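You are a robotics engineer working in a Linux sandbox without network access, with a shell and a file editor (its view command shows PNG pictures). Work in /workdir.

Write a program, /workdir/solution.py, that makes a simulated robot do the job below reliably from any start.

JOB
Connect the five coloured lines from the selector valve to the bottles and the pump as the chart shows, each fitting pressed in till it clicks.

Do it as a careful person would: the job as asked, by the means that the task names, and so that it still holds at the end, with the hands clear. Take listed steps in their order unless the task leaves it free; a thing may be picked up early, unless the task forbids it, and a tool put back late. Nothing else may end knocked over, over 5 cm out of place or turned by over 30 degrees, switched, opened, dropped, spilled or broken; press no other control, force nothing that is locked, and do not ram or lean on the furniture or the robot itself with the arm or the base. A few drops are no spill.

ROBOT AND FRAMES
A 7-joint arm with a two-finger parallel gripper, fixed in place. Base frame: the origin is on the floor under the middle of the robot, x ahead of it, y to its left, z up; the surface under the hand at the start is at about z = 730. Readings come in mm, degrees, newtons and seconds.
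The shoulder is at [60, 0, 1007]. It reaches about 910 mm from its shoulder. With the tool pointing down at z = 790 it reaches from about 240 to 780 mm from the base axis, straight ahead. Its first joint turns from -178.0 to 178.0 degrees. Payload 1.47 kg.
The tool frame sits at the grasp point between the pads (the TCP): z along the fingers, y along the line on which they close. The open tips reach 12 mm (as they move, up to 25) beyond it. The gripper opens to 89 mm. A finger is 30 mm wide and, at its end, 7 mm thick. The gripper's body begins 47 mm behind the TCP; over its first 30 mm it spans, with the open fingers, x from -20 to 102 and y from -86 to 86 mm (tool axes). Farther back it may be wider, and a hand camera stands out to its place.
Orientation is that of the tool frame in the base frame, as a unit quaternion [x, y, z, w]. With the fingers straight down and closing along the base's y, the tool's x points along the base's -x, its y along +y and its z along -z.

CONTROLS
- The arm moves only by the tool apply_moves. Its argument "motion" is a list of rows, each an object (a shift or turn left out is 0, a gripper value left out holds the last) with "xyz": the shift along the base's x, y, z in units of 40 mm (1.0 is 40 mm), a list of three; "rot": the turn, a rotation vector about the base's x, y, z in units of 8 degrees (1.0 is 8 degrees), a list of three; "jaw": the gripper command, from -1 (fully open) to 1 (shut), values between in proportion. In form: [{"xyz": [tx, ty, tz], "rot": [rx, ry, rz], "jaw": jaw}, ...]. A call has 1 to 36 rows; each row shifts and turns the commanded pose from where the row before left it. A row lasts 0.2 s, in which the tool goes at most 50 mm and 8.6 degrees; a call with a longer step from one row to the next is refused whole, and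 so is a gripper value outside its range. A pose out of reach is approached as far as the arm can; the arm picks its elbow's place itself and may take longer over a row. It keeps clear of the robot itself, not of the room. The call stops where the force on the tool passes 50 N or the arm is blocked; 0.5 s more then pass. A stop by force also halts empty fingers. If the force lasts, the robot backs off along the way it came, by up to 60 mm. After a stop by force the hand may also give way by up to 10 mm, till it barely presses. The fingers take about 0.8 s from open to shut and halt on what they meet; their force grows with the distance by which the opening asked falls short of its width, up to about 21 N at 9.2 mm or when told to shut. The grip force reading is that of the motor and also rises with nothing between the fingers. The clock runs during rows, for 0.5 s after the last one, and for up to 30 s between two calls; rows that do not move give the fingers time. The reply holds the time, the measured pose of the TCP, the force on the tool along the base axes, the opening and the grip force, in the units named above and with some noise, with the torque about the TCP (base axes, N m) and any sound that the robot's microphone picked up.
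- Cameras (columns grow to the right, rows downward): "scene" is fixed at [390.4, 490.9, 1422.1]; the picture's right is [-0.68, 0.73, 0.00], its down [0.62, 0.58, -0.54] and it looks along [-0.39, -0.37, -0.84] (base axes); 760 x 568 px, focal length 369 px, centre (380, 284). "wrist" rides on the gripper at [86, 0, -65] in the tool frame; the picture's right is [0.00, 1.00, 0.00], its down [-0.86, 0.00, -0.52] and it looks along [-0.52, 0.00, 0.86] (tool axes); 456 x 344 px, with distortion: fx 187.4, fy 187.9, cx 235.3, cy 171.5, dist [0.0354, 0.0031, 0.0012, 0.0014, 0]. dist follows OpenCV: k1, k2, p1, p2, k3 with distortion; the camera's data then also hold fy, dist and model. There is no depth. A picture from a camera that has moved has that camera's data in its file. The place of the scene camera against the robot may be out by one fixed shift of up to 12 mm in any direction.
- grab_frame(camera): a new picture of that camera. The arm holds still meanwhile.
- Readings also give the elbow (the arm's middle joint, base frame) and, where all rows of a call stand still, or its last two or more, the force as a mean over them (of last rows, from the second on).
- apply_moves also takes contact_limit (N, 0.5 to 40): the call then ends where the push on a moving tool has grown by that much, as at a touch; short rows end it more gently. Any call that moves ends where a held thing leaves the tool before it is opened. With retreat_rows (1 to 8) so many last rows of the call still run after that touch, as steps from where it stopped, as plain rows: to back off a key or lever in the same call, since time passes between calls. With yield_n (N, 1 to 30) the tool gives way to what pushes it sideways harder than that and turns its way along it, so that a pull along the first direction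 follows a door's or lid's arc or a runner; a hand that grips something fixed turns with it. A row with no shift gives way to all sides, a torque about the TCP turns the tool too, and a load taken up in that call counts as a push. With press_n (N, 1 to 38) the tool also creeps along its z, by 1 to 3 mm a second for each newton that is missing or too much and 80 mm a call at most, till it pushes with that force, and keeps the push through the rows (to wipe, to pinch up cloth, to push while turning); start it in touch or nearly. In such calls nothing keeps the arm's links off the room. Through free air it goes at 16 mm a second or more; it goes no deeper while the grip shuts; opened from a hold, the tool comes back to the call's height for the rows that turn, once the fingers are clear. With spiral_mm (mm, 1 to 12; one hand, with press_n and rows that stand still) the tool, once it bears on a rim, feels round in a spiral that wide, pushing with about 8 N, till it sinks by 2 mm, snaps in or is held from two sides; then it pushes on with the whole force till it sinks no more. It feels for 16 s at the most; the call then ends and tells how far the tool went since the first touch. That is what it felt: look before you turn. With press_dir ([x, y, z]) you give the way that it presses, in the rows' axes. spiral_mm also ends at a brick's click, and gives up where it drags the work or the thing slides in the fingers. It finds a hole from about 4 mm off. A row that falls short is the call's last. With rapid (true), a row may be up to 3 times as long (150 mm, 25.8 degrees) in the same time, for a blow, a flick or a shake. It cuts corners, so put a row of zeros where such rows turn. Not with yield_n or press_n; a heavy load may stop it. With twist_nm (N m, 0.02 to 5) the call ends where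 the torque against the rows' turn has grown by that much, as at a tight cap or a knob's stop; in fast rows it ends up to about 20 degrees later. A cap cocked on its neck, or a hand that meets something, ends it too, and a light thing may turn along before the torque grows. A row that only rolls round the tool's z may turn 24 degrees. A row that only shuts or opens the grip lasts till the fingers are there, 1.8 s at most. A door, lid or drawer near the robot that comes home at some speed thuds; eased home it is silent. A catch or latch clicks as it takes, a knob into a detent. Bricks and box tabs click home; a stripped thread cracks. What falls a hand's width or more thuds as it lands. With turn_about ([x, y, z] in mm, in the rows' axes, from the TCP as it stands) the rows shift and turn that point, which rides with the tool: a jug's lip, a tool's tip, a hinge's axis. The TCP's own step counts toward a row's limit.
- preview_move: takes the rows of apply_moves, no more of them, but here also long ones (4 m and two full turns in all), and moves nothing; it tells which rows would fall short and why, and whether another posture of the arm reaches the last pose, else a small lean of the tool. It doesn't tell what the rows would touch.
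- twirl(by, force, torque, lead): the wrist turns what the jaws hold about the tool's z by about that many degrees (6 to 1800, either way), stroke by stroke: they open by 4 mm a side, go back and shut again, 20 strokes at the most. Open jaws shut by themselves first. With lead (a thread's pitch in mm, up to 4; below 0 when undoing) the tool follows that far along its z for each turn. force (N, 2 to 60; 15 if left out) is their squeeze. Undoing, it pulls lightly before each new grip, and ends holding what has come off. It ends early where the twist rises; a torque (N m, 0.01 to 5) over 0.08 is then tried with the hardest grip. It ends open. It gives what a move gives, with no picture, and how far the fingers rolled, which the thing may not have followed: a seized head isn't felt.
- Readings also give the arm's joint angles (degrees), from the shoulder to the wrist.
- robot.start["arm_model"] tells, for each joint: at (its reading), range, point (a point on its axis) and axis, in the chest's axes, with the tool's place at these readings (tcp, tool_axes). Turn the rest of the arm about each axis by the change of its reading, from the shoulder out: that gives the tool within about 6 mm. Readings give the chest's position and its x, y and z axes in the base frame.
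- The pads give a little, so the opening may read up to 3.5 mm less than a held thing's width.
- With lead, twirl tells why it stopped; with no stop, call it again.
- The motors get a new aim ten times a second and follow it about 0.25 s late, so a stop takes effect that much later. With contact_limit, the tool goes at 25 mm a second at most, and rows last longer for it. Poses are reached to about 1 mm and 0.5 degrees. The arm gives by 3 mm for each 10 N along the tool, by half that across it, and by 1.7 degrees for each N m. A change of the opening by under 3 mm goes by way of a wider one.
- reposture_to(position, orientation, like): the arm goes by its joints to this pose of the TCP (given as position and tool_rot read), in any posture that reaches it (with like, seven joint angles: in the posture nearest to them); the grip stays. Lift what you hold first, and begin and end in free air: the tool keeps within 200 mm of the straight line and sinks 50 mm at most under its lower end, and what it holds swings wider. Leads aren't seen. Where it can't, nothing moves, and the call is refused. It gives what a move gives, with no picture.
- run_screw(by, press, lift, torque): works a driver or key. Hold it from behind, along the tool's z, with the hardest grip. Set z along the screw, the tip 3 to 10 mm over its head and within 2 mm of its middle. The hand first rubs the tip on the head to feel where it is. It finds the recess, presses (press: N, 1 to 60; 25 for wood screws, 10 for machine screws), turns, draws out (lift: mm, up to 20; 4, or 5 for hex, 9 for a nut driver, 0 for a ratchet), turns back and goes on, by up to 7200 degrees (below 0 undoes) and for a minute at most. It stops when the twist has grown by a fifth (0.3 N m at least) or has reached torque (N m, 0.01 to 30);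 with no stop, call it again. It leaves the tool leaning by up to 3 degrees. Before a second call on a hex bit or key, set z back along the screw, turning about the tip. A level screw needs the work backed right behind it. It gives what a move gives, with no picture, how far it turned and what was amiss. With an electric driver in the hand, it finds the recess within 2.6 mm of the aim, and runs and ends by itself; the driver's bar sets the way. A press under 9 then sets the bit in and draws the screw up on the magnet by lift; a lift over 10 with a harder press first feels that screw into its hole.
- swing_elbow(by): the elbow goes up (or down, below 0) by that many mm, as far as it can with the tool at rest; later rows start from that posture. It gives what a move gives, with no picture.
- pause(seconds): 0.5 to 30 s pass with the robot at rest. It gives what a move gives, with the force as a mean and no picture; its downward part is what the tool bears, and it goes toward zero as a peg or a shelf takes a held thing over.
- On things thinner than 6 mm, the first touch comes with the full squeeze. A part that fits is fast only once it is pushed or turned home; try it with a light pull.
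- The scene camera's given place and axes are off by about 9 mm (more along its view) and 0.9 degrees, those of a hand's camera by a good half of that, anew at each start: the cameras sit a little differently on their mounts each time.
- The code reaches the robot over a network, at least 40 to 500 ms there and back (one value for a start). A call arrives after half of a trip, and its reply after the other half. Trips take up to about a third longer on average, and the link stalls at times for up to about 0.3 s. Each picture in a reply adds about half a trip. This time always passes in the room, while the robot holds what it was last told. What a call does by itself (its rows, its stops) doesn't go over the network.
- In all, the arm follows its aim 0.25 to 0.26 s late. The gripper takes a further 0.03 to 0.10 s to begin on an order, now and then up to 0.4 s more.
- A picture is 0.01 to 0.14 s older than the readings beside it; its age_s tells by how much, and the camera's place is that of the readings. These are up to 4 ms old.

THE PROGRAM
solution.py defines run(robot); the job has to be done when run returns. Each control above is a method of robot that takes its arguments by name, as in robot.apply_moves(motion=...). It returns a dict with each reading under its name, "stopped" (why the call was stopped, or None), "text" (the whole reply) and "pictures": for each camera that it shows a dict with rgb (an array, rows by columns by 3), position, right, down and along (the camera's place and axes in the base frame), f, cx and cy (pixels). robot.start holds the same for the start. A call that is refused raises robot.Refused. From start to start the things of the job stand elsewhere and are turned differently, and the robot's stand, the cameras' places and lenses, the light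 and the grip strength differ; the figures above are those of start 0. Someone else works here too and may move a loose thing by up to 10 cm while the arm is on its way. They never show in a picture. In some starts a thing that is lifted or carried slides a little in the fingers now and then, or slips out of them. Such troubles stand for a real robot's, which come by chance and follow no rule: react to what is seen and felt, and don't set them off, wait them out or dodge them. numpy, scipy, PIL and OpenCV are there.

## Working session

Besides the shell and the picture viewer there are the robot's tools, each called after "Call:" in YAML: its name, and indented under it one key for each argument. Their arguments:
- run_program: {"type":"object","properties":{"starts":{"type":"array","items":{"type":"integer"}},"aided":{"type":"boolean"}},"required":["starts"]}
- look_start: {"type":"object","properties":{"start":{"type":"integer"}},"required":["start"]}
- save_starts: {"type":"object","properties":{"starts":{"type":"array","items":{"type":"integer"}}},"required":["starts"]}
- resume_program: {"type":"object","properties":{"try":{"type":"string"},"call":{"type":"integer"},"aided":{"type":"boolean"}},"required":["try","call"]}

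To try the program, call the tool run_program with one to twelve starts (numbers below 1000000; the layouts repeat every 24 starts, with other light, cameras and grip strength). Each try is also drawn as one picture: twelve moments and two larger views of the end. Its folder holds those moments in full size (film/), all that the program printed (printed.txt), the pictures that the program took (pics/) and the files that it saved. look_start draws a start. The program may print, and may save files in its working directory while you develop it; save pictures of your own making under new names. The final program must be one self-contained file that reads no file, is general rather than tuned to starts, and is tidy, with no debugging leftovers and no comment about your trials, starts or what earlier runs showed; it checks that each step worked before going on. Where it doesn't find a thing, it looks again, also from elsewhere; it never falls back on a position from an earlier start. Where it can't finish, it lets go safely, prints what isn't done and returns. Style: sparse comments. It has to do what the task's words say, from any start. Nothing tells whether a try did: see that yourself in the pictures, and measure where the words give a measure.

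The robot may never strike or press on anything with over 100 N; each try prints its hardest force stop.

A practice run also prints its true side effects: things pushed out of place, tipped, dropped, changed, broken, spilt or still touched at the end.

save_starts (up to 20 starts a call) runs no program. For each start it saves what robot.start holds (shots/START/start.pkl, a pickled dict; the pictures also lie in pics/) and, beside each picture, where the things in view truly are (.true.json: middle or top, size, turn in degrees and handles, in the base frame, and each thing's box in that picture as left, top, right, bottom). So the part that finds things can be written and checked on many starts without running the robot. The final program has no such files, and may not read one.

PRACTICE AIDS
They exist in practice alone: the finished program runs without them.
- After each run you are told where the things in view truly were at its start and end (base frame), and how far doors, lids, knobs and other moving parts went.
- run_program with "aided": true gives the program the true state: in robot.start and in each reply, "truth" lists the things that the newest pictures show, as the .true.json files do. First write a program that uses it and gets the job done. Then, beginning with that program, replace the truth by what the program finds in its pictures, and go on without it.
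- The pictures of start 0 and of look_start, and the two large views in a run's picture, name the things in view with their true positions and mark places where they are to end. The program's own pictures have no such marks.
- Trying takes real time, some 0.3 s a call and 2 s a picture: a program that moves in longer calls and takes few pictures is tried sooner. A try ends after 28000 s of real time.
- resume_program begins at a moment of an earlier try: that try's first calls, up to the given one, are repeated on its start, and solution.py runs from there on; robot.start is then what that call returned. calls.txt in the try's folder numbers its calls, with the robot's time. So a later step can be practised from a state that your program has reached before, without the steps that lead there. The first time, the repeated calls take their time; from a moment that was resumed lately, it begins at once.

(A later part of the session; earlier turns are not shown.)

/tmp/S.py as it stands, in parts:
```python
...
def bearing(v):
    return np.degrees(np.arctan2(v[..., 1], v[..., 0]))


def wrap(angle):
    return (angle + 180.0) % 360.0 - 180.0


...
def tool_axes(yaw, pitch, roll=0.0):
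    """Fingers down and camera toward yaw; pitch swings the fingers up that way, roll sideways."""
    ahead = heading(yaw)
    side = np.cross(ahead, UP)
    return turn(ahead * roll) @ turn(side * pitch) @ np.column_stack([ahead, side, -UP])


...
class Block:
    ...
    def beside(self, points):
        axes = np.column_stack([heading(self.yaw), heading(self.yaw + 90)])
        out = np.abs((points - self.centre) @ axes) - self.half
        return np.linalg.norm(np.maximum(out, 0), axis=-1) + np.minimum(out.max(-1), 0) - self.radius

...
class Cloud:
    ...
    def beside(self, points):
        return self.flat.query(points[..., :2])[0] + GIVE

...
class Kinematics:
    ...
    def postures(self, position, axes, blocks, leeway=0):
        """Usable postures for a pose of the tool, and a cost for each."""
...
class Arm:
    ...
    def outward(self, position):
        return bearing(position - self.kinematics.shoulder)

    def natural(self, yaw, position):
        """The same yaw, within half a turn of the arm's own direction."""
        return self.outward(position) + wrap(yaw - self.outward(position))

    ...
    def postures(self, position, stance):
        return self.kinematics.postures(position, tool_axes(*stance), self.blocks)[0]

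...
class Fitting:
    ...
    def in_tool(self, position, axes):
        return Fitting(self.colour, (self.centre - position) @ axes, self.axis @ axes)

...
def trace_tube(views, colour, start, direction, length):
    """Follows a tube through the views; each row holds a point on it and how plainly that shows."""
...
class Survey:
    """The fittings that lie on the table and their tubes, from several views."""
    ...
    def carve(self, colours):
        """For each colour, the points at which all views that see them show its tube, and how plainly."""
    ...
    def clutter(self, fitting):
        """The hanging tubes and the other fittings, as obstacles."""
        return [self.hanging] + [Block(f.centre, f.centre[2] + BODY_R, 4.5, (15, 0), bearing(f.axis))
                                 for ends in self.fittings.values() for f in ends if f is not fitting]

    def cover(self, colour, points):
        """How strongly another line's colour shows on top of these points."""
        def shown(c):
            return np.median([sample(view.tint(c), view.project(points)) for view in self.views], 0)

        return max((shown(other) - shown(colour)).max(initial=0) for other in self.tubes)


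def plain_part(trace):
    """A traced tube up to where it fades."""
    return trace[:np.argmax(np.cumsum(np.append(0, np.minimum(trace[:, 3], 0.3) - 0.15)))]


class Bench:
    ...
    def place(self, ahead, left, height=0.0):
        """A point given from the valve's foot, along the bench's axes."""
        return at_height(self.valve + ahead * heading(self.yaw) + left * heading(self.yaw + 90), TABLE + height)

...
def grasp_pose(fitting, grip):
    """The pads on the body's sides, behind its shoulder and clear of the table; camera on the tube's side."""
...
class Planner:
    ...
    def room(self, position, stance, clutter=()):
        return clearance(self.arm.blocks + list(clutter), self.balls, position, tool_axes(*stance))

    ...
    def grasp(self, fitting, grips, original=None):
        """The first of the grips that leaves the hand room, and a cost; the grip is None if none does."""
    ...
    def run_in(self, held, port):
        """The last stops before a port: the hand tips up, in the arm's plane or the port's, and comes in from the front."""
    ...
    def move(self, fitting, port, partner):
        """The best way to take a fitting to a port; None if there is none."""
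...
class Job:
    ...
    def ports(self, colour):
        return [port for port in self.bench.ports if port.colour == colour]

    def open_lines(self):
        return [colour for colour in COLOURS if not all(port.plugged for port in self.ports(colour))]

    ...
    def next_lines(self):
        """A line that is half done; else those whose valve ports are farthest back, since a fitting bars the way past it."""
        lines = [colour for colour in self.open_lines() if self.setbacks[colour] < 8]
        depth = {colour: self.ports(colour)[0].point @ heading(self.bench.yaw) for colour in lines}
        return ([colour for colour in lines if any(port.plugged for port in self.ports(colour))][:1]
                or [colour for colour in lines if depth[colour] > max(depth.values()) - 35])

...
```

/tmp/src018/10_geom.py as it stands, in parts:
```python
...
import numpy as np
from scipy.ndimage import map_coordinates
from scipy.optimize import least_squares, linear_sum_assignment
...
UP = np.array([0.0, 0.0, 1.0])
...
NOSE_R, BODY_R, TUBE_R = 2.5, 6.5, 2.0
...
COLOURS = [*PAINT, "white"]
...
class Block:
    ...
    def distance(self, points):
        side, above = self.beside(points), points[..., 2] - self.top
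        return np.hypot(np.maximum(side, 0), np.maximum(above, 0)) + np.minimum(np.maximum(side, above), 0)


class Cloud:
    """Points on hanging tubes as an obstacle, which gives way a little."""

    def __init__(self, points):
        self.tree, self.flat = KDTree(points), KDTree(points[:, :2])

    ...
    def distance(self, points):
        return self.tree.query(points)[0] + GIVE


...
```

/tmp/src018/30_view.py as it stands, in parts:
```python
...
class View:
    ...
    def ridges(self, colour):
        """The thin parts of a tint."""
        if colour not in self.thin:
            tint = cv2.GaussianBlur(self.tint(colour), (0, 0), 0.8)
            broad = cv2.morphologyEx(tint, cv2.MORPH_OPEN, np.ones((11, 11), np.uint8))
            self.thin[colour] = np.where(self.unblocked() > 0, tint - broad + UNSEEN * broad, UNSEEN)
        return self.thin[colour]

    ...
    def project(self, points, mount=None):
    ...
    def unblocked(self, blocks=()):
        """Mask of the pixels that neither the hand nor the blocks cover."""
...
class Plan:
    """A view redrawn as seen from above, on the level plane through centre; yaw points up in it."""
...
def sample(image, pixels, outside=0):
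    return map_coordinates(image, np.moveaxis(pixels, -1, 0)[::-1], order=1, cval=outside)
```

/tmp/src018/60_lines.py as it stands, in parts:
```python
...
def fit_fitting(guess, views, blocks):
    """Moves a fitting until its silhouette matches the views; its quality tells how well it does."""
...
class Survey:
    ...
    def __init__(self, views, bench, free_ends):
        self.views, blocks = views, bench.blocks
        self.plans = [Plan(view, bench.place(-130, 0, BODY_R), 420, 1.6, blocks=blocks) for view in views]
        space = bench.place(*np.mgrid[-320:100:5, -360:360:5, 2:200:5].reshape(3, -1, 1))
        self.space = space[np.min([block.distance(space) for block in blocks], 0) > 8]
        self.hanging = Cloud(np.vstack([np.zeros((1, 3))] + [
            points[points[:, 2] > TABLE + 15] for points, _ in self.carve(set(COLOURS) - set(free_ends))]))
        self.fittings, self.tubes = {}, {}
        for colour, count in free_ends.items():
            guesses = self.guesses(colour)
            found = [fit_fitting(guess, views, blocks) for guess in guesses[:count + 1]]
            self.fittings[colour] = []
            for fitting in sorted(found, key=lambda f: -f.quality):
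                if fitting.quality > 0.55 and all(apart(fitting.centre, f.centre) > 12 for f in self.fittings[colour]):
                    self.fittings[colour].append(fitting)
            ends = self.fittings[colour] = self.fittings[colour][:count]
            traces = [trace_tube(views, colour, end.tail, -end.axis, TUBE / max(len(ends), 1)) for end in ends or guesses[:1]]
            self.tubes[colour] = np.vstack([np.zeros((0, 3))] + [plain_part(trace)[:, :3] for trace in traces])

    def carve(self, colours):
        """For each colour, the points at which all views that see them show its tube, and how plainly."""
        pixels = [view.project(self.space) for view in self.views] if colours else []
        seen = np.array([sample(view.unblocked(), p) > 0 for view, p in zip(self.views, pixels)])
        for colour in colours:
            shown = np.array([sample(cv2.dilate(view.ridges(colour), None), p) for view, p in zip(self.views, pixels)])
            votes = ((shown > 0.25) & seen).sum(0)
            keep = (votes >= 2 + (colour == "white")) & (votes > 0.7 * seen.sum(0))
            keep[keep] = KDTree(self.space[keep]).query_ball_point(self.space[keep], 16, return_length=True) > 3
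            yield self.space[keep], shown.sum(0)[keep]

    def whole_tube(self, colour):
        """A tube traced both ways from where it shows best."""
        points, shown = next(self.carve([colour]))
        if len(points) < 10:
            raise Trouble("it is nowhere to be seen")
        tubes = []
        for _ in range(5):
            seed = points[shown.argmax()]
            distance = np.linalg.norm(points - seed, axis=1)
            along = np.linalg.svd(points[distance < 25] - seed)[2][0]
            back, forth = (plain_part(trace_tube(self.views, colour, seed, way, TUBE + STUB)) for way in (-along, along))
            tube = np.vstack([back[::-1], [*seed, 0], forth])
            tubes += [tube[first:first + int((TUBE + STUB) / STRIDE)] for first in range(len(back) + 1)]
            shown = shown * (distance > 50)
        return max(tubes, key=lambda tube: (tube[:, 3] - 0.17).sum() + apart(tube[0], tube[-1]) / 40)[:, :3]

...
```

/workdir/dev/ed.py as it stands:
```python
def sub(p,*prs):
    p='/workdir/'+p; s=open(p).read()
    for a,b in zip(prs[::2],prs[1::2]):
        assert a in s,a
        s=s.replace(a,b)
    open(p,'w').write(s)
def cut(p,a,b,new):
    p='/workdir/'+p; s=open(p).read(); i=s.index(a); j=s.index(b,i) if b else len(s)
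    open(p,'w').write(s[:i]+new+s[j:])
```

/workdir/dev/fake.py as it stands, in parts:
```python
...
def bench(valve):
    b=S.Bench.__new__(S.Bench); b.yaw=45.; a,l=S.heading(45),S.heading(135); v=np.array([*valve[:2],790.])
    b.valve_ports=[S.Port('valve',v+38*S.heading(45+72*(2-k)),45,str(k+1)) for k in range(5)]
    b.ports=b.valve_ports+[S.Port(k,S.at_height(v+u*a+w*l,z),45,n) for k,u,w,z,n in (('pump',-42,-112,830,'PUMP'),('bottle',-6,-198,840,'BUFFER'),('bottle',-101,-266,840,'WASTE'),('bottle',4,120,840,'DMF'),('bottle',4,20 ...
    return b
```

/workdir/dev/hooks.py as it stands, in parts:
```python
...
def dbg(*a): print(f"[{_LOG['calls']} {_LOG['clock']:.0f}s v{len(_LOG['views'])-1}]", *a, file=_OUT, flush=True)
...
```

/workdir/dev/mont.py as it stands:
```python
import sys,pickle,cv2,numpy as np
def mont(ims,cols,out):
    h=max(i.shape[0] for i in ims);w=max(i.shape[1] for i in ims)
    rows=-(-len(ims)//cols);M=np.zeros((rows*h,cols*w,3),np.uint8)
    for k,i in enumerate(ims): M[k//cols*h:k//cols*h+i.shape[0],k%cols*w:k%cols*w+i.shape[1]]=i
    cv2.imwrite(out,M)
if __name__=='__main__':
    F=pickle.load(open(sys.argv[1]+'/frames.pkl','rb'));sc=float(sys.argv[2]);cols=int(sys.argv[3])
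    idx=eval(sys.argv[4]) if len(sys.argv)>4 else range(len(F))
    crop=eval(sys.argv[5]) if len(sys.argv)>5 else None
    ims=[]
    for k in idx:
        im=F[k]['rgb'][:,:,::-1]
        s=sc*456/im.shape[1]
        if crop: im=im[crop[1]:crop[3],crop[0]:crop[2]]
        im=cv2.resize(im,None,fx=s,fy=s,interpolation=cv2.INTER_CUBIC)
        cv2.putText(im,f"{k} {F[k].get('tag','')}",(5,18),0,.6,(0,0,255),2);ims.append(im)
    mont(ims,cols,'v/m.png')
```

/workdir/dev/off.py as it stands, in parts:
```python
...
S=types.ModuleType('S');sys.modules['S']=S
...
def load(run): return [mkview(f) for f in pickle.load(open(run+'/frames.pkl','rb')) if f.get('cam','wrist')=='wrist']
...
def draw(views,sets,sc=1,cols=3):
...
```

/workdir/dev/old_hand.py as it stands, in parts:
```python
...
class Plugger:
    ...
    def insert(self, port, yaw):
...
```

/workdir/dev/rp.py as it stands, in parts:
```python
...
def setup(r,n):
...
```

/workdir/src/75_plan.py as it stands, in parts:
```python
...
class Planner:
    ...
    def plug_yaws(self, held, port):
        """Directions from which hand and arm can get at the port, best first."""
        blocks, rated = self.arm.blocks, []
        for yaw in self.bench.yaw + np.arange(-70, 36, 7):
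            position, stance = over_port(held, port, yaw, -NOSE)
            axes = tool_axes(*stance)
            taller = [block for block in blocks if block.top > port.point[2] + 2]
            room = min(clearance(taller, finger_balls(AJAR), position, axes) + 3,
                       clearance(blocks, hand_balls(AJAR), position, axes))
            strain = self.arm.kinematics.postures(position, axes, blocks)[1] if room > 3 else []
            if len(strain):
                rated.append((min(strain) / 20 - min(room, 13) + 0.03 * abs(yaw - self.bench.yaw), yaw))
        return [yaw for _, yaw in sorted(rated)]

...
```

```bash
cd /workdir && cat dev/off.py dev/rp.py dev/sel.py dev/fake.py; ls runs/019_start38/pics | tail -12; cat runs/019_start38/pics/$(ls runs/019_start38/pics | grep json | tail -1)
```

```text
import pickle,glob,types,sys,os,numpy as np,cv2
sys.path.insert(0,'/workdir/dev')
from mont import mont
np.set_printoptions(precision=2,suppress=True,linewidth=170)
S=types.ModuleType('S');sys.modules['S']=S
S.dbg=lambda *a:None
src=''.join(open(f).read() for f in sorted(glob.glob('/workdir/src/*.py')))
open('/tmp/S.py','w').write(src)
exec(compile(src,'/tmp/S.py','exec'),S.__dict__)
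NS=types.SimpleNamespace
def mkview(f,cam=None):
    st=np.column_stack([f[k] for k in ('right','down','along')])
    nom=np.concatenate([(f['position']-f['p'])@st,np.zeros(3)])
    cam=cam or NS(mount=f.get('mount',nom),nominal=f.get('nominal',nom))
    cam.arm=NS(position=f['p'],axes=f['R'],opening=f['opening'])
    v=S.View(cam,f);v.f=f;return v
def load(run): return [mkview(f) for f in pickle.load(open(run+'/frames.pkl','rb')) if f.get('cam','wrist')=='wrist']
def shot(s):
    d=pickle.load(open(f'/workdir/shots/{s}/start.pkl','rb'))
    return mkview(dict(d['pictures']['wrist'],p=np.array(d['position']),R=S.Rotation.from_quat(d['tool_rot']).as_matrix(),opening=d['opening']))
def bgr(x): return np.clip(x,0,255).astype(np.uint8)[:,:,::-1].copy()
def uv(p): return np.array([(p[0]+p[1])/2**.5,(p[1]-p[0])/2**.5,p[2]])
def benchof(V):
    inf=V[-1].f['info']; b=S.Bench.__new__(S.Bench); b.yaw=inf['yaw']
    b.ports=[S.Port(k,p,b.yaw,n) for k,p,n in inf['ports']]; b.valve_ports=b.ports[:5]
    if not any(p.kind=='pump' for p in b.ports): b.ports.append(S.Port('pump',S.at_height(b.valve-42*S.heading(b.yaw)-112*S.heading(b.yaw+90),830)))
    b.uv=lambda p:((np.array(p)-S.at_height(b.valve,730))@S.turn(b.yaw*S.UP)).round(1)
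    return b
def draw(views,sets,sc=1,cols=3):
    ims=[]
    for v in views:
        im=cv2.resize(bgr(v.rgb),None,fx=sc,fy=sc)
        for P,c in sets:
            if len(P):
                for q in v.project(np.array(P)): cv2.circle(im,tuple(((q+.5)*sc).astype(int).tolist()),1,c,-1)
        ims.append(im)
    mont(ims,cols,'v/m.png')
def rounds(V):
    R={}
    for k,v in enumerate(V):
        if v.f['info'].get('step')=='overview': R.setdefault(v.f['info']['round'],[]).append(k)
    return list(R.values())
# replay the planner on recorded overview rounds: rp.py run:round ...
from fake import *
import time,itertools,re
def setup(r,n):
    V=load(r); b=benchof(V); R=rounds(V); vs=[V[k] for k in R[n]]; s=int(r.split('start')[-1])
    for p in b.ports:
        v=b.uv(p.point)[1]; p.colour=dict(zip('12345','blue red white yellow green'.split())).get(p.name) or min(((-265,'yellow'),(-198,'green'),(-112,'white'),(120,'red'),(205,'blue')),key=lambda t:abs(t[0]-v))[1]
    last=None
    for l in open(r+'/dbg.txt'):
        if int(l[1:].split()[0])>vs[0].f['call']: break
        m=re.search(r'MOVE (\w+) (\w+)',l)
        if m: last=[p for p in b.ports if (p.colour,p.name)==m.groups()][0]
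        if '] home' in l: last.plugged=True
    b.blocks=b.obstacles(); arm=S.Arm(Fake(s%24)); arm.blocks=b.blocks+[S.Block(p.point,p.point[2]+30,6.5) for p in b.ports if p.plugged]
    pl=S.Planner(arm,b,S.Survey([V[k] for k in R[0]],b,dict.fromkeys(S.COLOURS,2)))
    job=S.Job.__new__(S.Job); job.arm=arm; job.bench=b; job.planner=pl; job.setbacks=dict.fromkeys(S.COLOURS,0)
    pl.survey=S.Survey(vs,b,{c:sum(not p.plugged for p in job.ports(c)) for c in job.open_lines()})
    return job,vs
if __name__=='__main__':
  for a in sys.argv[1:]:
    r,n=a.split(':'); job,vs=setup(glob.glob('runs/'+r.replace('_','_start'))[0],int(n)); pl,b=job.planner,job.bench; U=lambda p:b.uv(p).round().astype(int).tolist(); t=time.time()
    ms=[pl.move(f,p,q) for c in job.next_lines() for f in pl.survey.fittings[c] for p,q in itertools.permutations(job.ports(c)) if not p.plugged]
    print(a,[(c[0],U(f.centre)[:2]) for c in job.next_lines() for f in pl.survey.fittings[c]],round(time.time()-t,1))
    for m in sorted(filter(None,ms),key=lambda m:m.cost)[:2]: print('   ',m.fitting.colour,U(m.fitting.centre)[1],m.port.name,m.grip,round(m.cost),U(m.stops[1][0]),U(m.stops[2][0]),'land',U(m.landing)[:2])
    if not any(ms):
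        job.look_over=lambda w:pl.survey; job.hand=NS(fetch=lambda way,p,anc,spot,h:print('    fetch',U(way[0]),len(way),p[0],U(p[1]),p[2]-(45,0,0),U(spot),h))
        try: job.bring_out(job.next_lines()[0])
        except S.Trouble as e: print('   ',e)
import sys,pickle,cv2,numpy as np
from mont import mont
# usage: sel.py steps scale cols crop run...
steps=sys.argv[1].split(',');sc=float(sys.argv[2]);cols=int(sys.argv[3]);crop=eval(sys.argv[4]);ims=[]
for r in sys.argv[5:]:
    F=pickle.load(open(r+'/frames.pkl','rb'))
    for k,f in enumerate(F):
        if f['info'].get('step') in steps or str(k) in steps:
            im=f['rgb'][:,:,::-1]
            if crop: im=im[crop[1]:crop[3],crop[0]:crop[2]]
            im=cv2.resize(im,None,fx=sc,fy=sc,interpolation=cv2.INTER_CUBIC)
            cv2.putText(im,f"s{r.split('start')[-1]}:{k} {f['info'].get('step','')} {f['info'].get('port','')}",(3,14),0,.5,(0,0,255),2);ims.append(im)
mont(ims,cols,'v/m.png')
from off import *
import json
class Fake:
    class Refused(Exception): pass
    def __init__(s,n):
        s.start=pickle.load(open(f'/workdir/shots/{n}/start.pkl','rb')); s.r=dict(s.start); s.log=[]
    def reposture_to(s,position,orientation,like):
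        s.r.update({'position':position,'tool_rot':orientation,'joint angles':like}); s.log.append(np.array(like)); return s.r
    def apply_moves(s,motion,**k):
        for m in motion:
            s.r['position']=np.array(s.r['position'])+40*np.array(m.get('xyz',(0,0,0)))
            s.r['tool_rot']=(S.Rotation.from_rotvec(8*np.array(m.get('rot',(0,0,0))),degrees=True)*S.Rotation.from_quat(s.r['tool_rot'])).as_quat()
        return s.r
def bench(valve):
    b=S.Bench.__new__(S.Bench); b.yaw=45.; a,l=S.heading(45),S.heading(135); v=np.array([*valve[:2],790.])
    b.valve_ports=[S.Port('valve',v+38*S.heading(45+72*(2-k)),45,str(k+1)) for k in range(5)]
    b.ports=b.valve_ports+[S.Port(k,S.at_height(v+u*a+w*l,z),45,n) for k,u,w,z,n in (('pump',-42,-112,830,'PUMP'),('bottle',-6,-198,840,'BUFFER'),('bottle',-101,-266,840,'WASTE'),('bottle',4,120,840,'DMF'),('bottle',4,205,840,'WATER'))]
    return b
702_wrist.json
702_wrist.png
705_wrist.json
705_wrist.png
709_wrist.json
709_wrist.png
713_wrist.json
713_wrist.png
722_wrist.json
722_wrist.png
727_wrist.json
727_wrist.png
{"position": [396.0, 442.8, 1169.1], "right": [0.7057, -0.7085, 0.0043], "down": [-0.7076, -0.7045, 0.0558], "along": [-0.0365, -0.0424, -0.9985], "f": 187.4, "cx": 235.3, "cy": 171.5, "fy": 187.9, "dist": [0.0354, 0.0031, 0.0012, 0.0014, 0], "model": "radial", "age_s": 0.128}
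```

View /workdir/runs/019_start38/film.png

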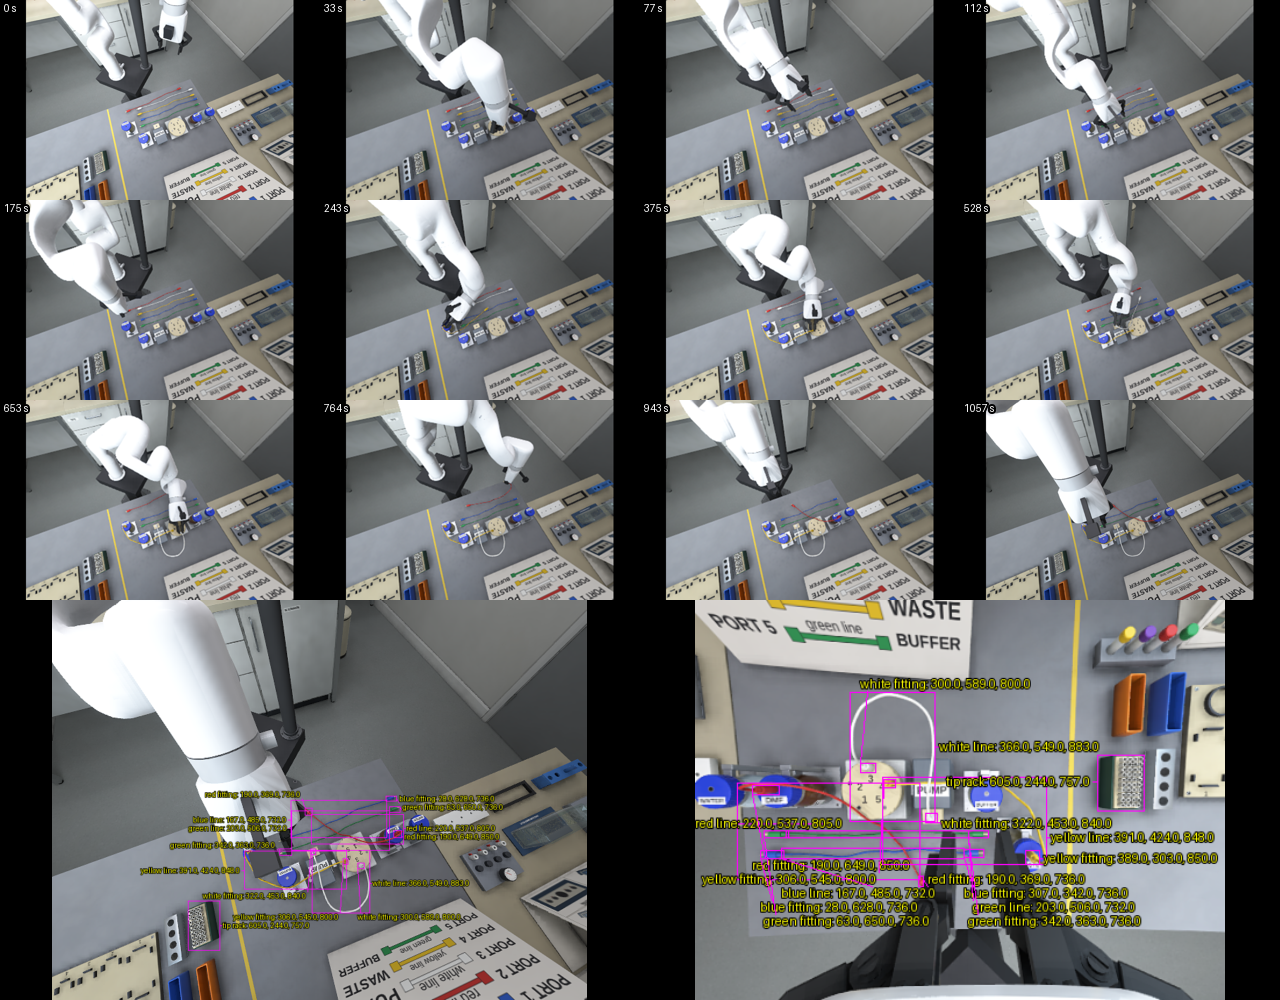

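```bash
cd /workdir && grep -n "calib\|^\[.*\] \[(" runs/019_start38/dbg.txt | tail -3; ls runs/019_start38/pics | grep -c wrist.png; ls runs/019_start38/pics | grep png | tr '\n' ' '; grep grab_frame runs/019_start38/calls.txt | awk '{print $1}' | tr '\n' ' '
```

```text
6:[46 64s v6] calib 24 0.024 [-3.97 -3.38 -7.53 -0.7   0.52  0.43] [272.2  562.02 790.3 ] 38.02
14:[95 127s v14] calib 56 0.066 [-3.48 -2.73 -7.9  -0.55  0.41  0.35] [272.2  562.05 790.3 ] 38.04
15:[95 127s v14] [('yellow', [-100.9, -265.3, 49.6]), ('green', [-5.7, -198.3, 49.3]), ('white', [-41.9, -112.0, 39.5]), ('red', [4.0, 119.9, 49.9]), ('blue', [4.0, 204.8, 50.0])]
78
000_scene.png 000_wrist.png 008_wrist.png 017_wrist.png 026_wrist.png 033_wrist.png 042_wrist.png 057_wrist.png 065_wrist.png 075_wrist.png 083_wrist.png 091_wrist.png 097_wrist.png 103_wrist.png 111_wrist.png 117_wrist.png 123_wrist.png 128_wrist.png 132_wrist.png 142_wrist.png 147_wrist.png 157_wrist.png 175_wrist.png 220_wrist.png 224_wrist.png 228_wrist.png 236_wrist.png 241_wrist.png 248_wrist.png 266_wrist.png 314_wrist.png 318_wrist.png 322_wrist.png 331_wrist.png 336_wrist.png 346_wrist.png 361_wrist.png 398_wrist.png 402_wrist.png 406_wrist.png 412_wrist.png 419_wrist.png 425_wrist.png 443_wrist.png 492_wrist.png 496_wrist.png 500_wrist.png 509_wrist.png 514_wrist.png 523_wrist.png 544_wrist.png 593_wrist.png 597_wrist.png 601_wrist.png 604_wrist.png 608_wrist.png 612_wrist.png 621_wrist.png 626_wrist.png 631_wrist.png 636_wrist.png 643_wrist.png 647_wrist.png 651_wrist.png 655_wrist.png 659_wrist.png 663_wrist.png 671_wrist.png 676_wrist.png 681_wrist.png 686_wrist.png 694_wrist.png 698_wrist.png 702_wrist.png 705_wrist.png 709_wrist.png 713_wrist.png 722_wrist.png 727_wrist.png 7 14 21 27 34 46 52 60 67 73 78 83 90 95 100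 104 108 116 121 129 145 185 189 193 200 205 211 228 272 276 280 288 293 302 316 351 355 359 365 371 377 394 441 445 449 457 462 471 491 538 542 546 549 553 557 565 570 575 580 587 591 595 598 602 606 614 619 624 629 636 640 644 647 651 655 663 668 
```

```bash
cd /workdir && cat > dev/frompics.py <<'E'
# rebuild frames.pkl of a killed run from its pics
from fake import *
import re
r=sys.argv[1]; s=int(r.split('start')[-1])
L=open(r+'/dbg.txt').read().split('\n')
c=[l for l in L if ' calib ' in l][-1]; A=re.findall(r'\[([^\]]*)\]',c)
dm=np.array(A[1].split(),float); valve=np.array(A[2].split(),float)
calls=[0]+[int(l.split()[0]) for l in open(r+'/calls.txt') if 'grab_frame' in l]
P=sorted(glob.glob(r+'/pics/*wrist.png'),key=lambda p:int(os.path.basename(p).split('_')[0]))
d=pickle.load(open(f'shots/{s}/start.pkl','rb')); R0=S.Rotation.from_quat(d['tool_rot']).as_matrix(); w=d['pictures']['wrist']
ax=lambda f:np.column_stack([f[k] for k in ('right','down','along')])
C=R0.T@ax(w); t=R0.T@(np.array(w['position'])-d['position'])
b=bench(valve); F=[]
for p,call in zip(P,calls):
    f={k:(np.array(v) if isinstance(v,list) else v) for k,v in json.load(open(p[:-3]+'json')).items()}; f['rgb']=cv2.imread(p)[:,:,::-1].copy()
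    R=ax(f)@C.T; pos=f['position']-R@t; nom=np.concatenate([t@C,np.zeros(3)])
    F.append(dict(f,p=pos,R=R,opening=23,call=call,mount=nom+dm,nominal=nom,truth=None,info=dict(yaw=45.,ports=[(p.kind,p.point,p.name if p.kind=='valve' else p.kind) for p in b.ports])))
for l in L:
    if '] seen' in l:
        k=int(re.search(r'v(\d+)\]',l).group(1))
        for j in (k-2,k-1,k): F[j]['info'].update(step='overview',round=k)
pickle.dump(F,open(r+'/frames.pkl','wb')); print(len(F))
E
```

```text
(no output)
```

Call:
save_starts:
  starts: [28,38]

```text
shots/28: start.pkl, pics/000_scene.true.json, pics/000_wrist.true.json
shots/38: start.pkl, pics/000_scene.true.json, pics/000_wrist.true.json
```

```bash
cd /workdir && python3 dev/frompics.py runs/019_start38 && python3 dev/frompics.py runs/019_start28 && cat > dev/t.py <<'E'
from rp import *
import resource
r,n=sys.argv[1].split(':'); job,vs=setup(glob.glob('runs/'+r.replace('_','_start'))[0],int(n)); pl,b=job.planner,job.bench; sv=pl.survey
print('rss',resource.getrusage(0).ru_maxrss/1e3)
done=[c for c in S.COLOURS if c not in job.open_lines()]
cols=dict(yellow=(0,140,255),white=(255,0,255),red=(0,0,255),blue=(255,0,0),green=(0,255,0))
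sets=[(p,cols[c]) for c,(p,_) in zip(done,sv.carve(done))]
print(done,[len(p) for p,_ in sets])
for c in job.next_lines():
  for f in sv.fittings[c]:
    body=f.centre+np.outer((-12,-6,0,6),f.axis)
    print(c,b.uv(f.centre),'cover',sv.cover(c,body+6.5*S.UP),'hang',sv.hanging.beside(body).min())
    for G in (S.LOW_GRIPS,S.HIGH_GRIPS):
        print('  rooms',[round(min(pl.room(p+S.UP*h,s,sv.clutter(f)) for h in (0,30,60,100))) for p,s in [S.grasp_pose(f,g) for g in G]],'no clutter',[round(min(pl.room(p+S.UP*h,s) for h in (0,30,60,100))) for p,s in [S.grasp_pose(f,g) for g in G]],pl.grasp(f,G))
draw(vs,sets,1.3)
E
python3 dev/t.py 019_38:5
```

```text
78
90
rss 571.6
['yellow', 'white'] [85, 261]
red [-194.4  -79.7    6.2] cover 0.0 hang 141.3460305283744
  rooms [20, 28, 27, 30] no clutter [20, 28, 27, 30] ((20, 0), np.int64(0))
  rooms [26, 38, 48, 36, 42, 47, 52, 40, 52] no clutter [26, 38, 50, 36, 42, 49, 54, 43, 53] ((16, 0), np.int64(0))
```

View /workdir/v/m.png

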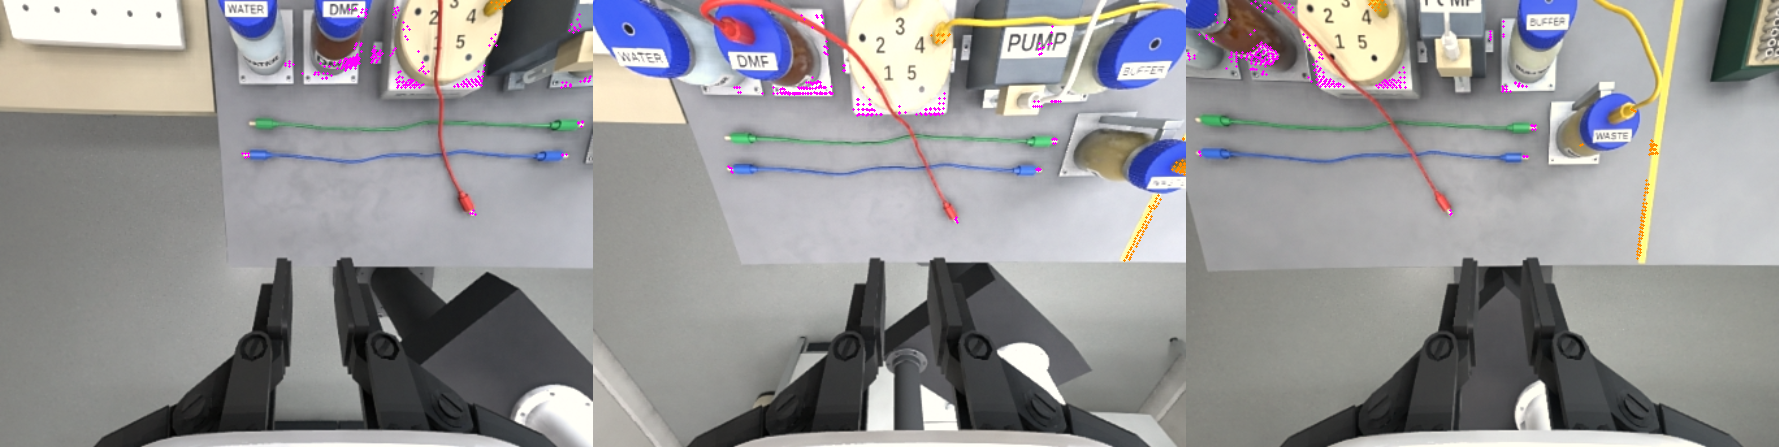

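```bash
cd /workdir && cat > dev/why.py <<'E'
from rp import *
for a in sys.argv[1:]:
  r,n=a.split(':'); job,vs=setup(glob.glob('runs/'+r.replace('_','_start'))[0],int(n)); pl,b=job.planner,job.bench; sv=pl.survey; arm=job.arm
  print('==',a)
  for c in job.next_lines():
   for f in sv.fittings[c]:
    body=f.centre+np.outer((-12,-6,0,6),f.axis)
    print(c,b.uv(f.centre),round(S.wrap(S.bearing(f.axis)-b.yaw)),'cover',round(float(sv.cover(c,body+6.5*S.UP)),2),'hang',round(sv.hanging.beside(body).min()))
    for p,q in itertools.permutations(job.ports(c)):
        if p.plugged: continue
        G=S.LOW_GRIPS if p.kind=='valve' else S.HIGH_GRIPS
        g,_=pl.grasp(f,G)
        print('  ',p.name,'rooms',[round(min(pl.room(x+S.UP*h,s,sv.clutter(f)) for h in (0,30,60,100))) for x,s in [S.grasp_pose(f,g) for g in G]],'bare',[round(min(pl.room(x+S.UP*h,s) for h in (0,30,60,100))) for x,s in [S.grasp_pose(f,g) for g in G]],g)
        if g is None: continue
        x,s=S.grasp_pose(f,g); s[0]=arm.natural(s[0],x); held=f.in_tool(x,S.tool_axes(*s))
        P=arm.postures(x,s)
        print('      rel yaw',round(s[0]-arm.outward(x)),'run_in',len(pl.run_in(held,p)),'postures',len(P),P[:1].round(),'move',pl.move(f,p,q) is not None)
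E
python3 dev/why.py 019_38:5 019_28:7 019_28:9; grep -h "seen" runs/019_start{25,36,34}/dbg.txt | cut -c1-150 | nl -v0 | grep -v yellow
```

```text
== 019_38:5
red [-194.4  -79.7    6.2] -147 cover 0.0 hang 141
   2 rooms [20, 28, 27, 30] bare [20, 28, 27, 30] (20, 0)
      rel yaw 7 run_in 4 postures 60 [[ 91.  25. -20. 122.   7.  56. -12.]] move True
== 019_28:7
blue [-165.2   -0.5    6.8] -135 cover 0.0 hang 18
   1 rooms [25, 25, 24, 25] bare [33, 39, 37, 42] None
== 019_28:9
green [-66.4 227.4   6.6] 87 cover 0.0 hang 57
   5 rooms [-16, -17, -14, -21] bare [-16, -17, -14, -21] None
   bottle rooms [-17, -17, -14, -9, -23, -8, -20, -3, -25] bare [-17, -17, -14, -9, -23, -8, -20, -3, -25] None
green [ -85.  -168.9    7.2] -92 cover 0.0 hang 15
   5 rooms [-11, -6, -8, -2] bare [-11, -6, -8, -2] None
   bottle rooms [-7, 2, 5, -4, 5, -5, 9, -10, 11] bare [-7, 2, 5, -4, 5, -5, 10, -10, 11] None
     2	[298 413s v30] seen {'red': [([-237, 206, 6], 89, 3, 0.89), ([-250, -192, 6], -93, 3, 0.87)], 'white': [([-202, 213, 7], 91, 3, 0.85), ([-203, -186, 8
     3	[381 538s v37] seen {'white': [([-174, 122, 7], 136, -1, 0.82)]}
     4	[466 657s v44] seen {'red': [([-237, 206, 6], 90, 4, 0.88), ([-249, -191, 7], -94, 7, 0.87)]}
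     5	[559 794s v51] seen {'red': [([-203, -68, 6], -150, -1, 0.87)]}
     6	[641 908s v58] seen {'green': [([-95, 231, 6], 91, 3, 0.84), ([-84, -166, 6], -84, 10, 0.8)], 'blue': [([-128, 211, 6], 90, 4, 0.89), ([-129, -185, 7]
     7	[735 1063s v65] seen {'blue': [([-183, -6, 6], -139, -2, 0.85)]}
     8	[803 1147s v77] seen {'blue': [([-194, 3, 6], -142, -1, 0.85)]}
     9	[888 1269s v84] seen {'green': [([-95, 231, 6], 91, 1, 0.85), ([-84, -166, 6], -85, 8, 0.82)]}
    10	[977 1395s v91] seen {'green': [([-263, -134, 6], -171, 1, 0.83)]}
    13	[272 325s v31] seen {'red': [([-260, 211, 6], 92, 3, 0.88), ([-258, -189, 7], -92, 7, 0.84)], 'white': [([-213, 114, 7], 86, 4, 0.8), ([-259, -282, 8]
    14	[355 436s v38] seen {'white': [([-200, 97, 8], 144, -3, 0.74)]}
    15	[440 539s v45] seen {'red': [([-260, 210, 6], 93, 4, 0.88), ([-259, -189, 6], -91, 4, 0.85)]}
    16	[532 661s v52] seen {'red': [([-210, -47, 7], -153, -2, 0.85)]}
    17	[615 765s v59] seen {'green': [([-91, 224, 6], 90, 0, 0.86), ([-92, -174, 6], -90, 2, 0.83)], 'blue': [([-128, 211, 6], 90, 3, 0.86), ([-129, -186, 7]
    18	[712 895s v66] seen {'blue': [([-236, 202, 7], -166, -3, 0.86)]}
    19	[776 981s v77] seen {'blue': [([-169, 57, 8], -121, -6, 0.84)]}
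    20	[863 1092s v84] seen {'green': [([-92, 224, 6], 90, 2, 0.85), ([-92, -173, 7], -89, 4, 0.83)]}
    21	[951 1207s v91] seen {'green': [([-237, -156, 7], -176, 2, 0.83)]}
    24	[270 391s v30] seen {'red': [([-235, -265, 7], -95, 6, 0.86), ([-226, 133, 6], 90, 0, 0.85)], 'white': [([-199, 228, 7], 89, 7, 0.77), ([-222, -171, 7
    25	[362 535s v37] seen {'white': [([-177, 113, 7], 137, -2, 0.73)]}
    26	[451 668s v44] seen {'red': [([-235, -265, 6], -94, 5, 0.86), ([-226, 133, 6], 90, 0, 0.84)]}
    27	[572 856s v51] seen {'red': [([-192, -82, 6], -146, -1, 0.86)]}
    28	[662 1008s v58] seen {'green': [([-69, 214, 6], 87, 4, 0.85), ([-80, -184, 5], -92, 1, 0.8)], 'blue': [([-128, 212, 7], 90, 5, 0.88), ([-130, -184, 6]
    29	[756 1150s v65] seen {'blue': [([-170, 46, 7], -141, -2, 0.84)]}
    30	[841 1276s v72] seen {'green': [([-69, 214, 6], 87, 6, 0.85), ([-80, -184, 5], -92, 0, 0.81)]}
    31	[911 1366s v84] seen {'green': [([-196, 166, 6], 130, 3, 0.84), ([-81, -189, 6], -101, 2, 0.83)]}
    32	[997 1494s v91] seen {'green': [([-174, 39, 6], 127, -1, 0.82)]}
```

```bash
cd /workdir && sed -i "s|arm=S.Arm(Fake(s%24))|arm=S.Arm(Fake(s if os.path.exists(f'shots/{s}') else s%24))|" dev/rp.py && python3 dev/why.py 019_38:5 019_38:6 019_25:7 019_36:7 019_34:8; python3 - <<'E'
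import pickle
for s in (14,38):
    d=pickle.load(open(f'shots/{s}/start.pkl','rb')); print(d['joint angles'],d['chest position'],d['position'])
E
```

```text
== 019_38:5
red [-194.4  -79.7    6.2] -147 cover 0.0 hang 141
   2 rooms [20, 28, 27, 30] bare [20, 28, 27, 30] (20, 0)
      rel yaw 7 run_in 4 postures 60 [[ 91.  25. -20. 122.   7.  56. -12.]] move True
== 019_38:6
red [-194.6  -80.     5.5] -147 cover 0.0 hang 137
   2 rooms [20, 28, 27, 30] bare [20, 28, 27, 30] (20, 0)
      rel yaw 7 run_in 4 postures 60 [[ 91.  25. -20. 122.   7.  56. -12.]] move True
== 019_25:7
blue [-183.4   -5.8    6.2] -139 cover 0.0 hang 19
   1 rooms [25, 25, 25, 26] bare [31, 39, 38, 42] None
== 019_36:7
blue [-236.5  202.3    6.9] -166 cover 0.0 hang 202
   1 rooms [37, 47, 48, 48] bare [71, 76, 74, 78] (20, 0)
      rel yaw -45 run_in 4 postures 0 [] move False
== 019_34:8
green [-68.7 213.8   6.2] 87 cover 0.0 hang 51
   5 rooms [-9, -12, -8, -15] bare [-9, -12, -8, -15] None
   bottle rooms [-11, -14, -14, -6, -20, -7, -21, -2, -25] bare [-11, -14, -14, -6, -20, -7, -21, -2, -25] None
green [ -80.1 -183.8    5.3] -92 cover 0.0 hang 15
   5 rooms [-23, -8, -9, -3] bare [-15, -5, -6, -3] None
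   bottle rooms [-11, -1, -6, -8, -8, -13, -21, -15, -26] bare [-7, -1, -6, -8, 4, -13, 0, -15, 5] None
[74.2, 1.6, 0.9, 104.1, 0.0, 74.3, -104.8] [0.2, 0.1, 1007.1] [184.9, 470.7, 1033.7]
[98.8, -17.0, 1.1, 120.2, 0.3, 76.7, -80.2] [0.2, -0.1, 1007.1] [-8.8, 385.7, 1052.5]
```

```bash
cd /workdir && cat > dev/t.py <<'E'
from rp import *
import resource
r='runs/019_start38'
job,vs=setup(r,5); pl,b=job.planner,job.bench
fe={c:sum(not p.plugged for p in job.ports(c)) for c in job.open_lines()}
for yaw in (44.5,44.7,45.2,45.4,45.5,45.6):
    b.yaw=yaw; sv=S.Survey(vs,b,fe); f=sv.fittings['red'][0]; body=f.centre+np.outer((-12,-6,0,6),f.axis)
    print(yaw,b.uv(f.centre),sv.hanging.beside(body).min(),sv.cover('red',body+6.5*S.UP))
V=load(r); vs=V[53:60]; b.yaw=45.4
sv=S.Survey(vs,b,fe); f=sv.fittings['red'][0]; print(b.uv(f.centre),sv.hanging.beside(f.centre))
print('rss',resource.getrusage(0).ru_maxrss/1e3)
tr=S.trace_tube(vs,'red',f.tail,-f.axis,S.TUBE); print(len(S.plain_part(tr)),tr[:,3].round(2)); print(sv.hanging.beside(tr[:,:3]).round())
draw(vs,[(sv.hanging.tree.data,(255,0,255)),(tr[:,:3],(0,255,255))],1,4)
E
python3 dev/t.py
```

```text
44.5 [-193.7  -81.4    6.2] 139.9544291181506 0.0
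44.7 [-193.9  -80.7    6.2] 141.14073219679352 0.0
45.2 [-194.6  -79.     6.2] 141.48376731625694 0.0
45.4 [-194.9  -78.3    6.2] 20.61259691363358 0.0
45.5 [-195.   -78.     6.2] 20.599035356339517 0.0
45.6 [-195.2  -77.6    6.2] 20.599524326138273 0.0
[-194.8  -78.3    6.5] 139.12063920921244
rss 719.916
60 [0.42 0.41 0.41 0.42 0.42 0.42 0.42 0.42 0.37 0.25 0.37 0.4  0.41 0.41 0.43 0.44 0.43 0.41 0.42 0.44 0.45 0.47 0.48 0.48 0.48 0.49 0.52 0.55 0.53 0.53 0.55 0.56 0.59
 0.48 0.48 0.5  0.51 0.54 0.54 0.32 0.32 0.32 0.34 0.36 0.35 0.33 0.3  0.3  0.28 0.32 0.36 0.32 0.29 0.3  0.34 0.35 0.3  0.23 0.21 0.17]
[127. 124. 119. 113. 108. 102.  97.  92.  86.  81.  76.  71.  66.  61.  57.  52.  47.  42.  38.  34.  30.  28.  27.  24.  21.  20.  16.  11.  14.  16.  17.  19.  18.
  14.  12.  14.  14.  14.  15.  14.  10.  12.  16.  13.  14.  11.  12.  15.  11.  12.  14.  19.  22.  20.  21.  19.  17.  15.  15.  15.]
```

View /workdir/v/m.png

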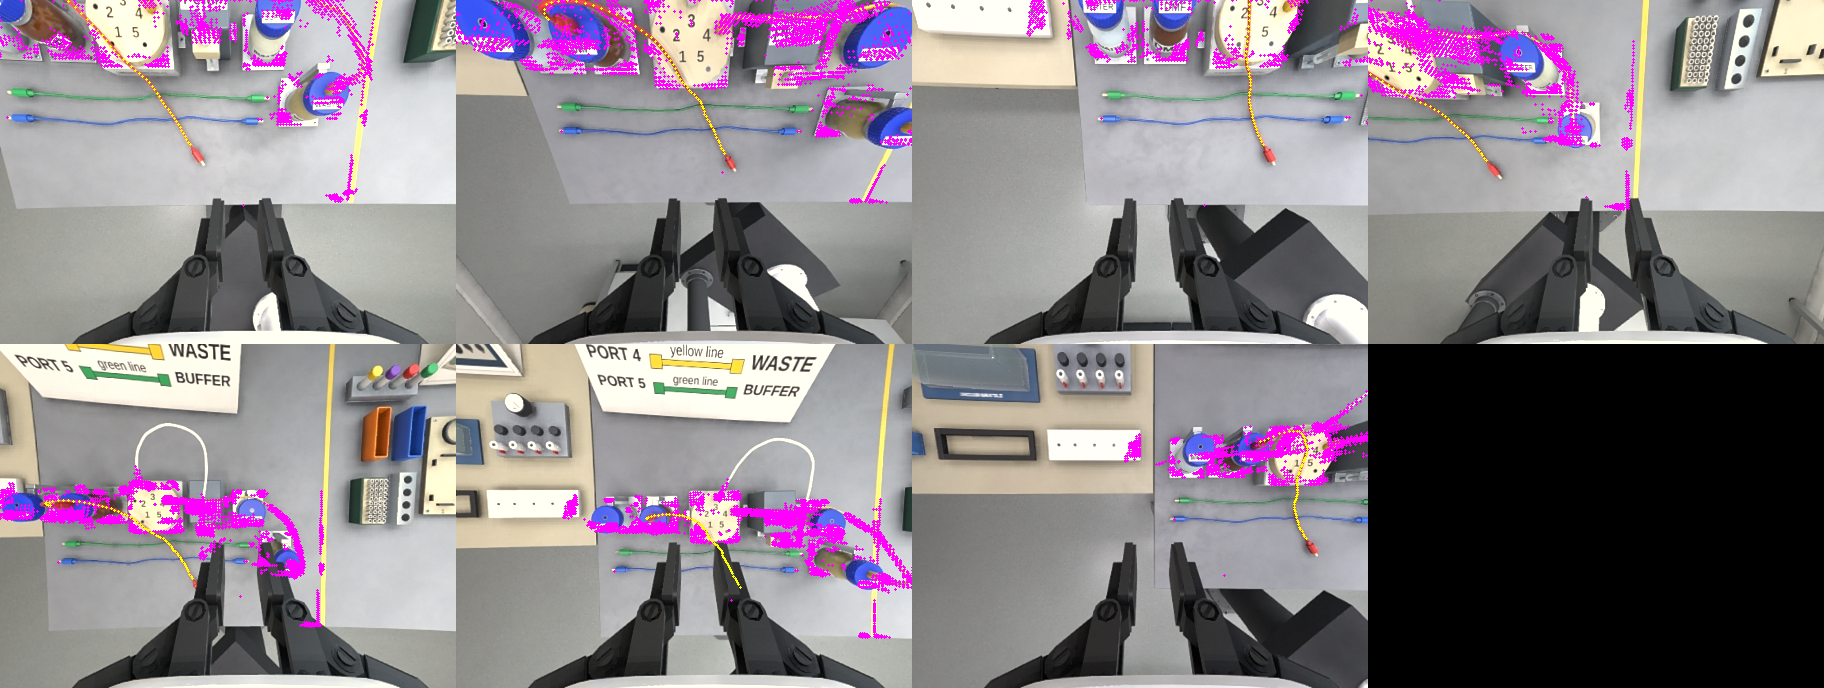

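```bash
cd /workdir && cat dev/ed.py dev/held.py && cat > /tmp/e.py <<'E'
import sys; sys.path.insert(0,'dev')
from ed import *
sub('src/10_geom.py','from scipy.ndimage import map_coordinates','from scipy import ndimage')
sub('src/30_view.py','return map_coordinates(','return ndimage.map_coordinates(')
cut('src/60_lines.py','        self.views, blocks = views, bench.blocks','        self.fittings, self.tubes = {}, {}','''        self.views, self.blocks = views, bench.blocks
        self.plans = [Plan(view, bench.place(-130, 0, BODY_R), 420, 1.6, blocks=self.blocks) for view in views]
        self.floor = bench.place(*np.mgrid[-320:100:5, -360:360:5][..., None])
        self.hanging = Cloud([self.carve(colour, 17)[0] for colour in COLOURS if colour not in free_ends])
''')
sub('src/60_lines.py','fit_fitting(guess, views, blocks) for guess','fit_fitting(guess, views, self.blocks) for guess',
 'points, shown = next(self.carve([colour]))','points, shown = self.carve(colour, 2)')
cut('src/60_lines.py','    def carve(self, colours):','    def whole_tube','''    def carve(self, colour, lowest):
        """Points above that height at which the views agree on a stretch of tube, and how plainly it shows there."""
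        white = colour == "white"
        images = [np.where(view.unblocked(self.blocks if white else ()), cv2.dilate(view.ridges(colour), None), np.nan)
                  for view in self.views]
        heights, layers = np.arange(lowest, 200, 5), []
        for height in heights:
            points = self.floor + height * UP
            shown = np.array([sample(image, view.project(points), np.nan) for image, view in zip(images, self.views)])
            votes = (shown > 0.25).sum(0)
            agreed = (votes >= 2 + white) & (votes > 0.7 * np.isfinite(shown).sum(0))
            agreed[agreed] = np.min([block.distance(points[agreed]) for block in self.blocks], 0) > 8
            layers.append(agreed * np.nansum(shown, 0))
        plain = np.dstack(layers)
        pieces = ndimage.label(ndimage.binary_dilation(plain), np.ones((3, 3, 3)))[0]
        lengths = np.array([0] + [max(pieces[box].shape[:2]) for box in ndimage.find_objects(pieces)])
        i, j, k = np.nonzero(plain * (lengths[pieces] > 9))
        return self.floor[i, j] + np.outer(heights[k], UP), plain[i, j, k]

''')
sub('src/10_geom.py','''    def __init__(self, points):
        self.tree,''','''    def __init__(self, tubes):
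        points = np.vstack([np.zeros((1, 3))] + tubes)
        self.tree,''')
E
python3 /tmp/e.py; python3 dev/held.py 'runs/019_start[234][^8]'
```

```text
def sub(p,*prs):
    p='/workdir/'+p; s=open(p).read()
    for a,b in zip(prs[::2],prs[1::2]):
        assert a in s,a
        s=s.replace(a,b)
    open(p,'w').write(s)
def cut(p,a,b,new):
    p='/workdir/'+p; s=open(p).read(); i=s.index(a); j=s.index(b,i) if b else len(s)
    open(p,'w').write(s[:i]+new+s[j:])
from off import *
for r in sorted(sum([glob.glob(g) for g in sys.argv[1:]],[])):
    F=pickle.load(open(r+'/frames.pkl','rb'))
    for k,f in enumerate(F):
        if f['info'].get('step')=='front' and F[k-1]['info'].get('step')=='grasp' and f['truth']:
            c,ax=f['info']['held']; o=[]
            for g in (F[k-1],f):
                P=[(np.array(t['centre'])-g['p'])@g['R'] for t in g['truth'] if t['name']==f['info']['colour']+' fitting']
                o.append(min(P,key=np.linalg.norm)-c if P else np.full(3,np.nan))
            if not np.linalg.norm(o[1])<1.8: print(r[5:],k,f['info']['colour'],f['info']['port'],o[0].round(1),o[1].round(1),F[k-1]['opening'],f['opening'])
```

```bash
cd /workdir && python3 dev/held.py 'runs/019_start[234][!8]'; cat > dev/t.py <<'E'
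from rp import *
import resource
ims=[]
for a in sys.argv[1:]:
    r,n=a.split(':'); t=time.time(); job,vs=setup(glob.glob('runs/'+r.replace('_','_start'))[0],int(n)); sv=job.planner.survey
    print(a,len(sv.hanging.tree.data),[round(sv.hanging.beside(f.centre+np.outer((-12,-6,0,6),f.axis)).min()) for c in job.next_lines() for f in sv.fittings[c]],'rss',resource.getrusage(0).ru_maxrss/1e3,round(time.time()-t,1))
    draw(vs,[(sv.hanging.tree.data,(255,0,255))],1); ims.append(cv2.imread('v/m.png')[:200])
cv2.imwrite('v/m.png',np.vstack(ims))
E
python3 dev/t.py 019_38:5 019_25:7 019_28:9 019_34:8 019_45:8 019_40:8
```

```text
019_start25 81 blue 1 [-1.6  0.1  0.3] [-1.7 -0.5  0.7] 12.4 12.4
019_start25 95 green 5 [-1.5  0.2  0.1] [-2.2 -0.   0.4] 12.7 12.3
019_start29 69 blue 1 [-2.3 -0.1  0.8] [-2.4  0.3  1.1] 13.0 13.0
019_start34 41 white 3 [-0.7  0.3  1.2] [-1.  -0.1  1.6] 13.0 12.2
019_start34 48 red bottle [-0.5 -0.2 -0.3] [-2.5  0.2 -0.6] 12.4 12.4
019_start34 62 blue bottle [-1.9 -0.1  0.7] [-2.   0.1  1.1] 12.7 12.5
019_start34 69 blue 1 [-1.5 -0.3  1.2] [-1.2  0.1  1.5] 13.0 13.0
019_start34 95 green 5 [-2.1  0.4  0.2] [-2.1  0.1  0.5] 12.9 12.4
019_start36 28 yellow 4 [-1.4  0.2  0.4] [-1.5 -0.   1. ] 12.8 12.6
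019_start36 81 blue 1 [-1.5 -0.4  1.1] [-1.6 -0.5  1.6] 12.3 12.3
019_start36 95 green 5 [-1.2 -0.1  0.9] [-1.9  0.3  1.6] 12.7 12.7
019_start37 20 yellow bottle [-1.7  0.4 -0. ] [-2.   0.2  0.3] 12.2 12.4
019_start37 62 blue bottle [-1.3  0.  -0. ] [-1.8  0.1  0.7] 12.4 12.4
019_start37 69 blue 1 [-2.  -0.3  1.2] [-2.3 -0.   0.7] 12.8 12.8
019_start39 41 white 3 [-0.3  0.1  0.8] [-1.3 -0.9  1. ] 12.4 12.5
019_start39 69 blue 1 [-1.7 -0.1  0.9] [-1.9  0.5  0.7] 12.8 12.8
019_start39 83 green 5 [-1.8 -0.4  0.7] [-2.4  0.4  0.3] 12.5 12.5
019_start45 27 white 3 [-1.  0.  1.] [-0.6 -0.   1.9] 12.6 12.6
019_start45 41 yellow 4 [-2.3  0.3  0.2] [-1.9  0.6  1. ] 12.7 12.7
019_start46 65 blue bottle [-1.5 -0.3  0.9] [-1.8  0.3  0.4] 12.3 12.3
019_start46 79 green bottle [-1.3  0.5  0.6] [-1.7  0.1  0.7] 12.8 12.8
019_start46 86 green 5 [-2.  -0.   0.5] [-2.3 -0.2  0.5] 12.5 12.5
019_38:5 43 [282] rss 442.428 10.0
019_25:7 305 [156] rss 577.888 9.9
019_28:9 547 [57, 66] rss 577.888 8.9
019_34:8 468 [126, 15] rss 582.94 8.3
019_45:8 231 [107, 133] rss 582.94 9.0
019_40:8 206 [120, 126] rss 582.94 9.3
```

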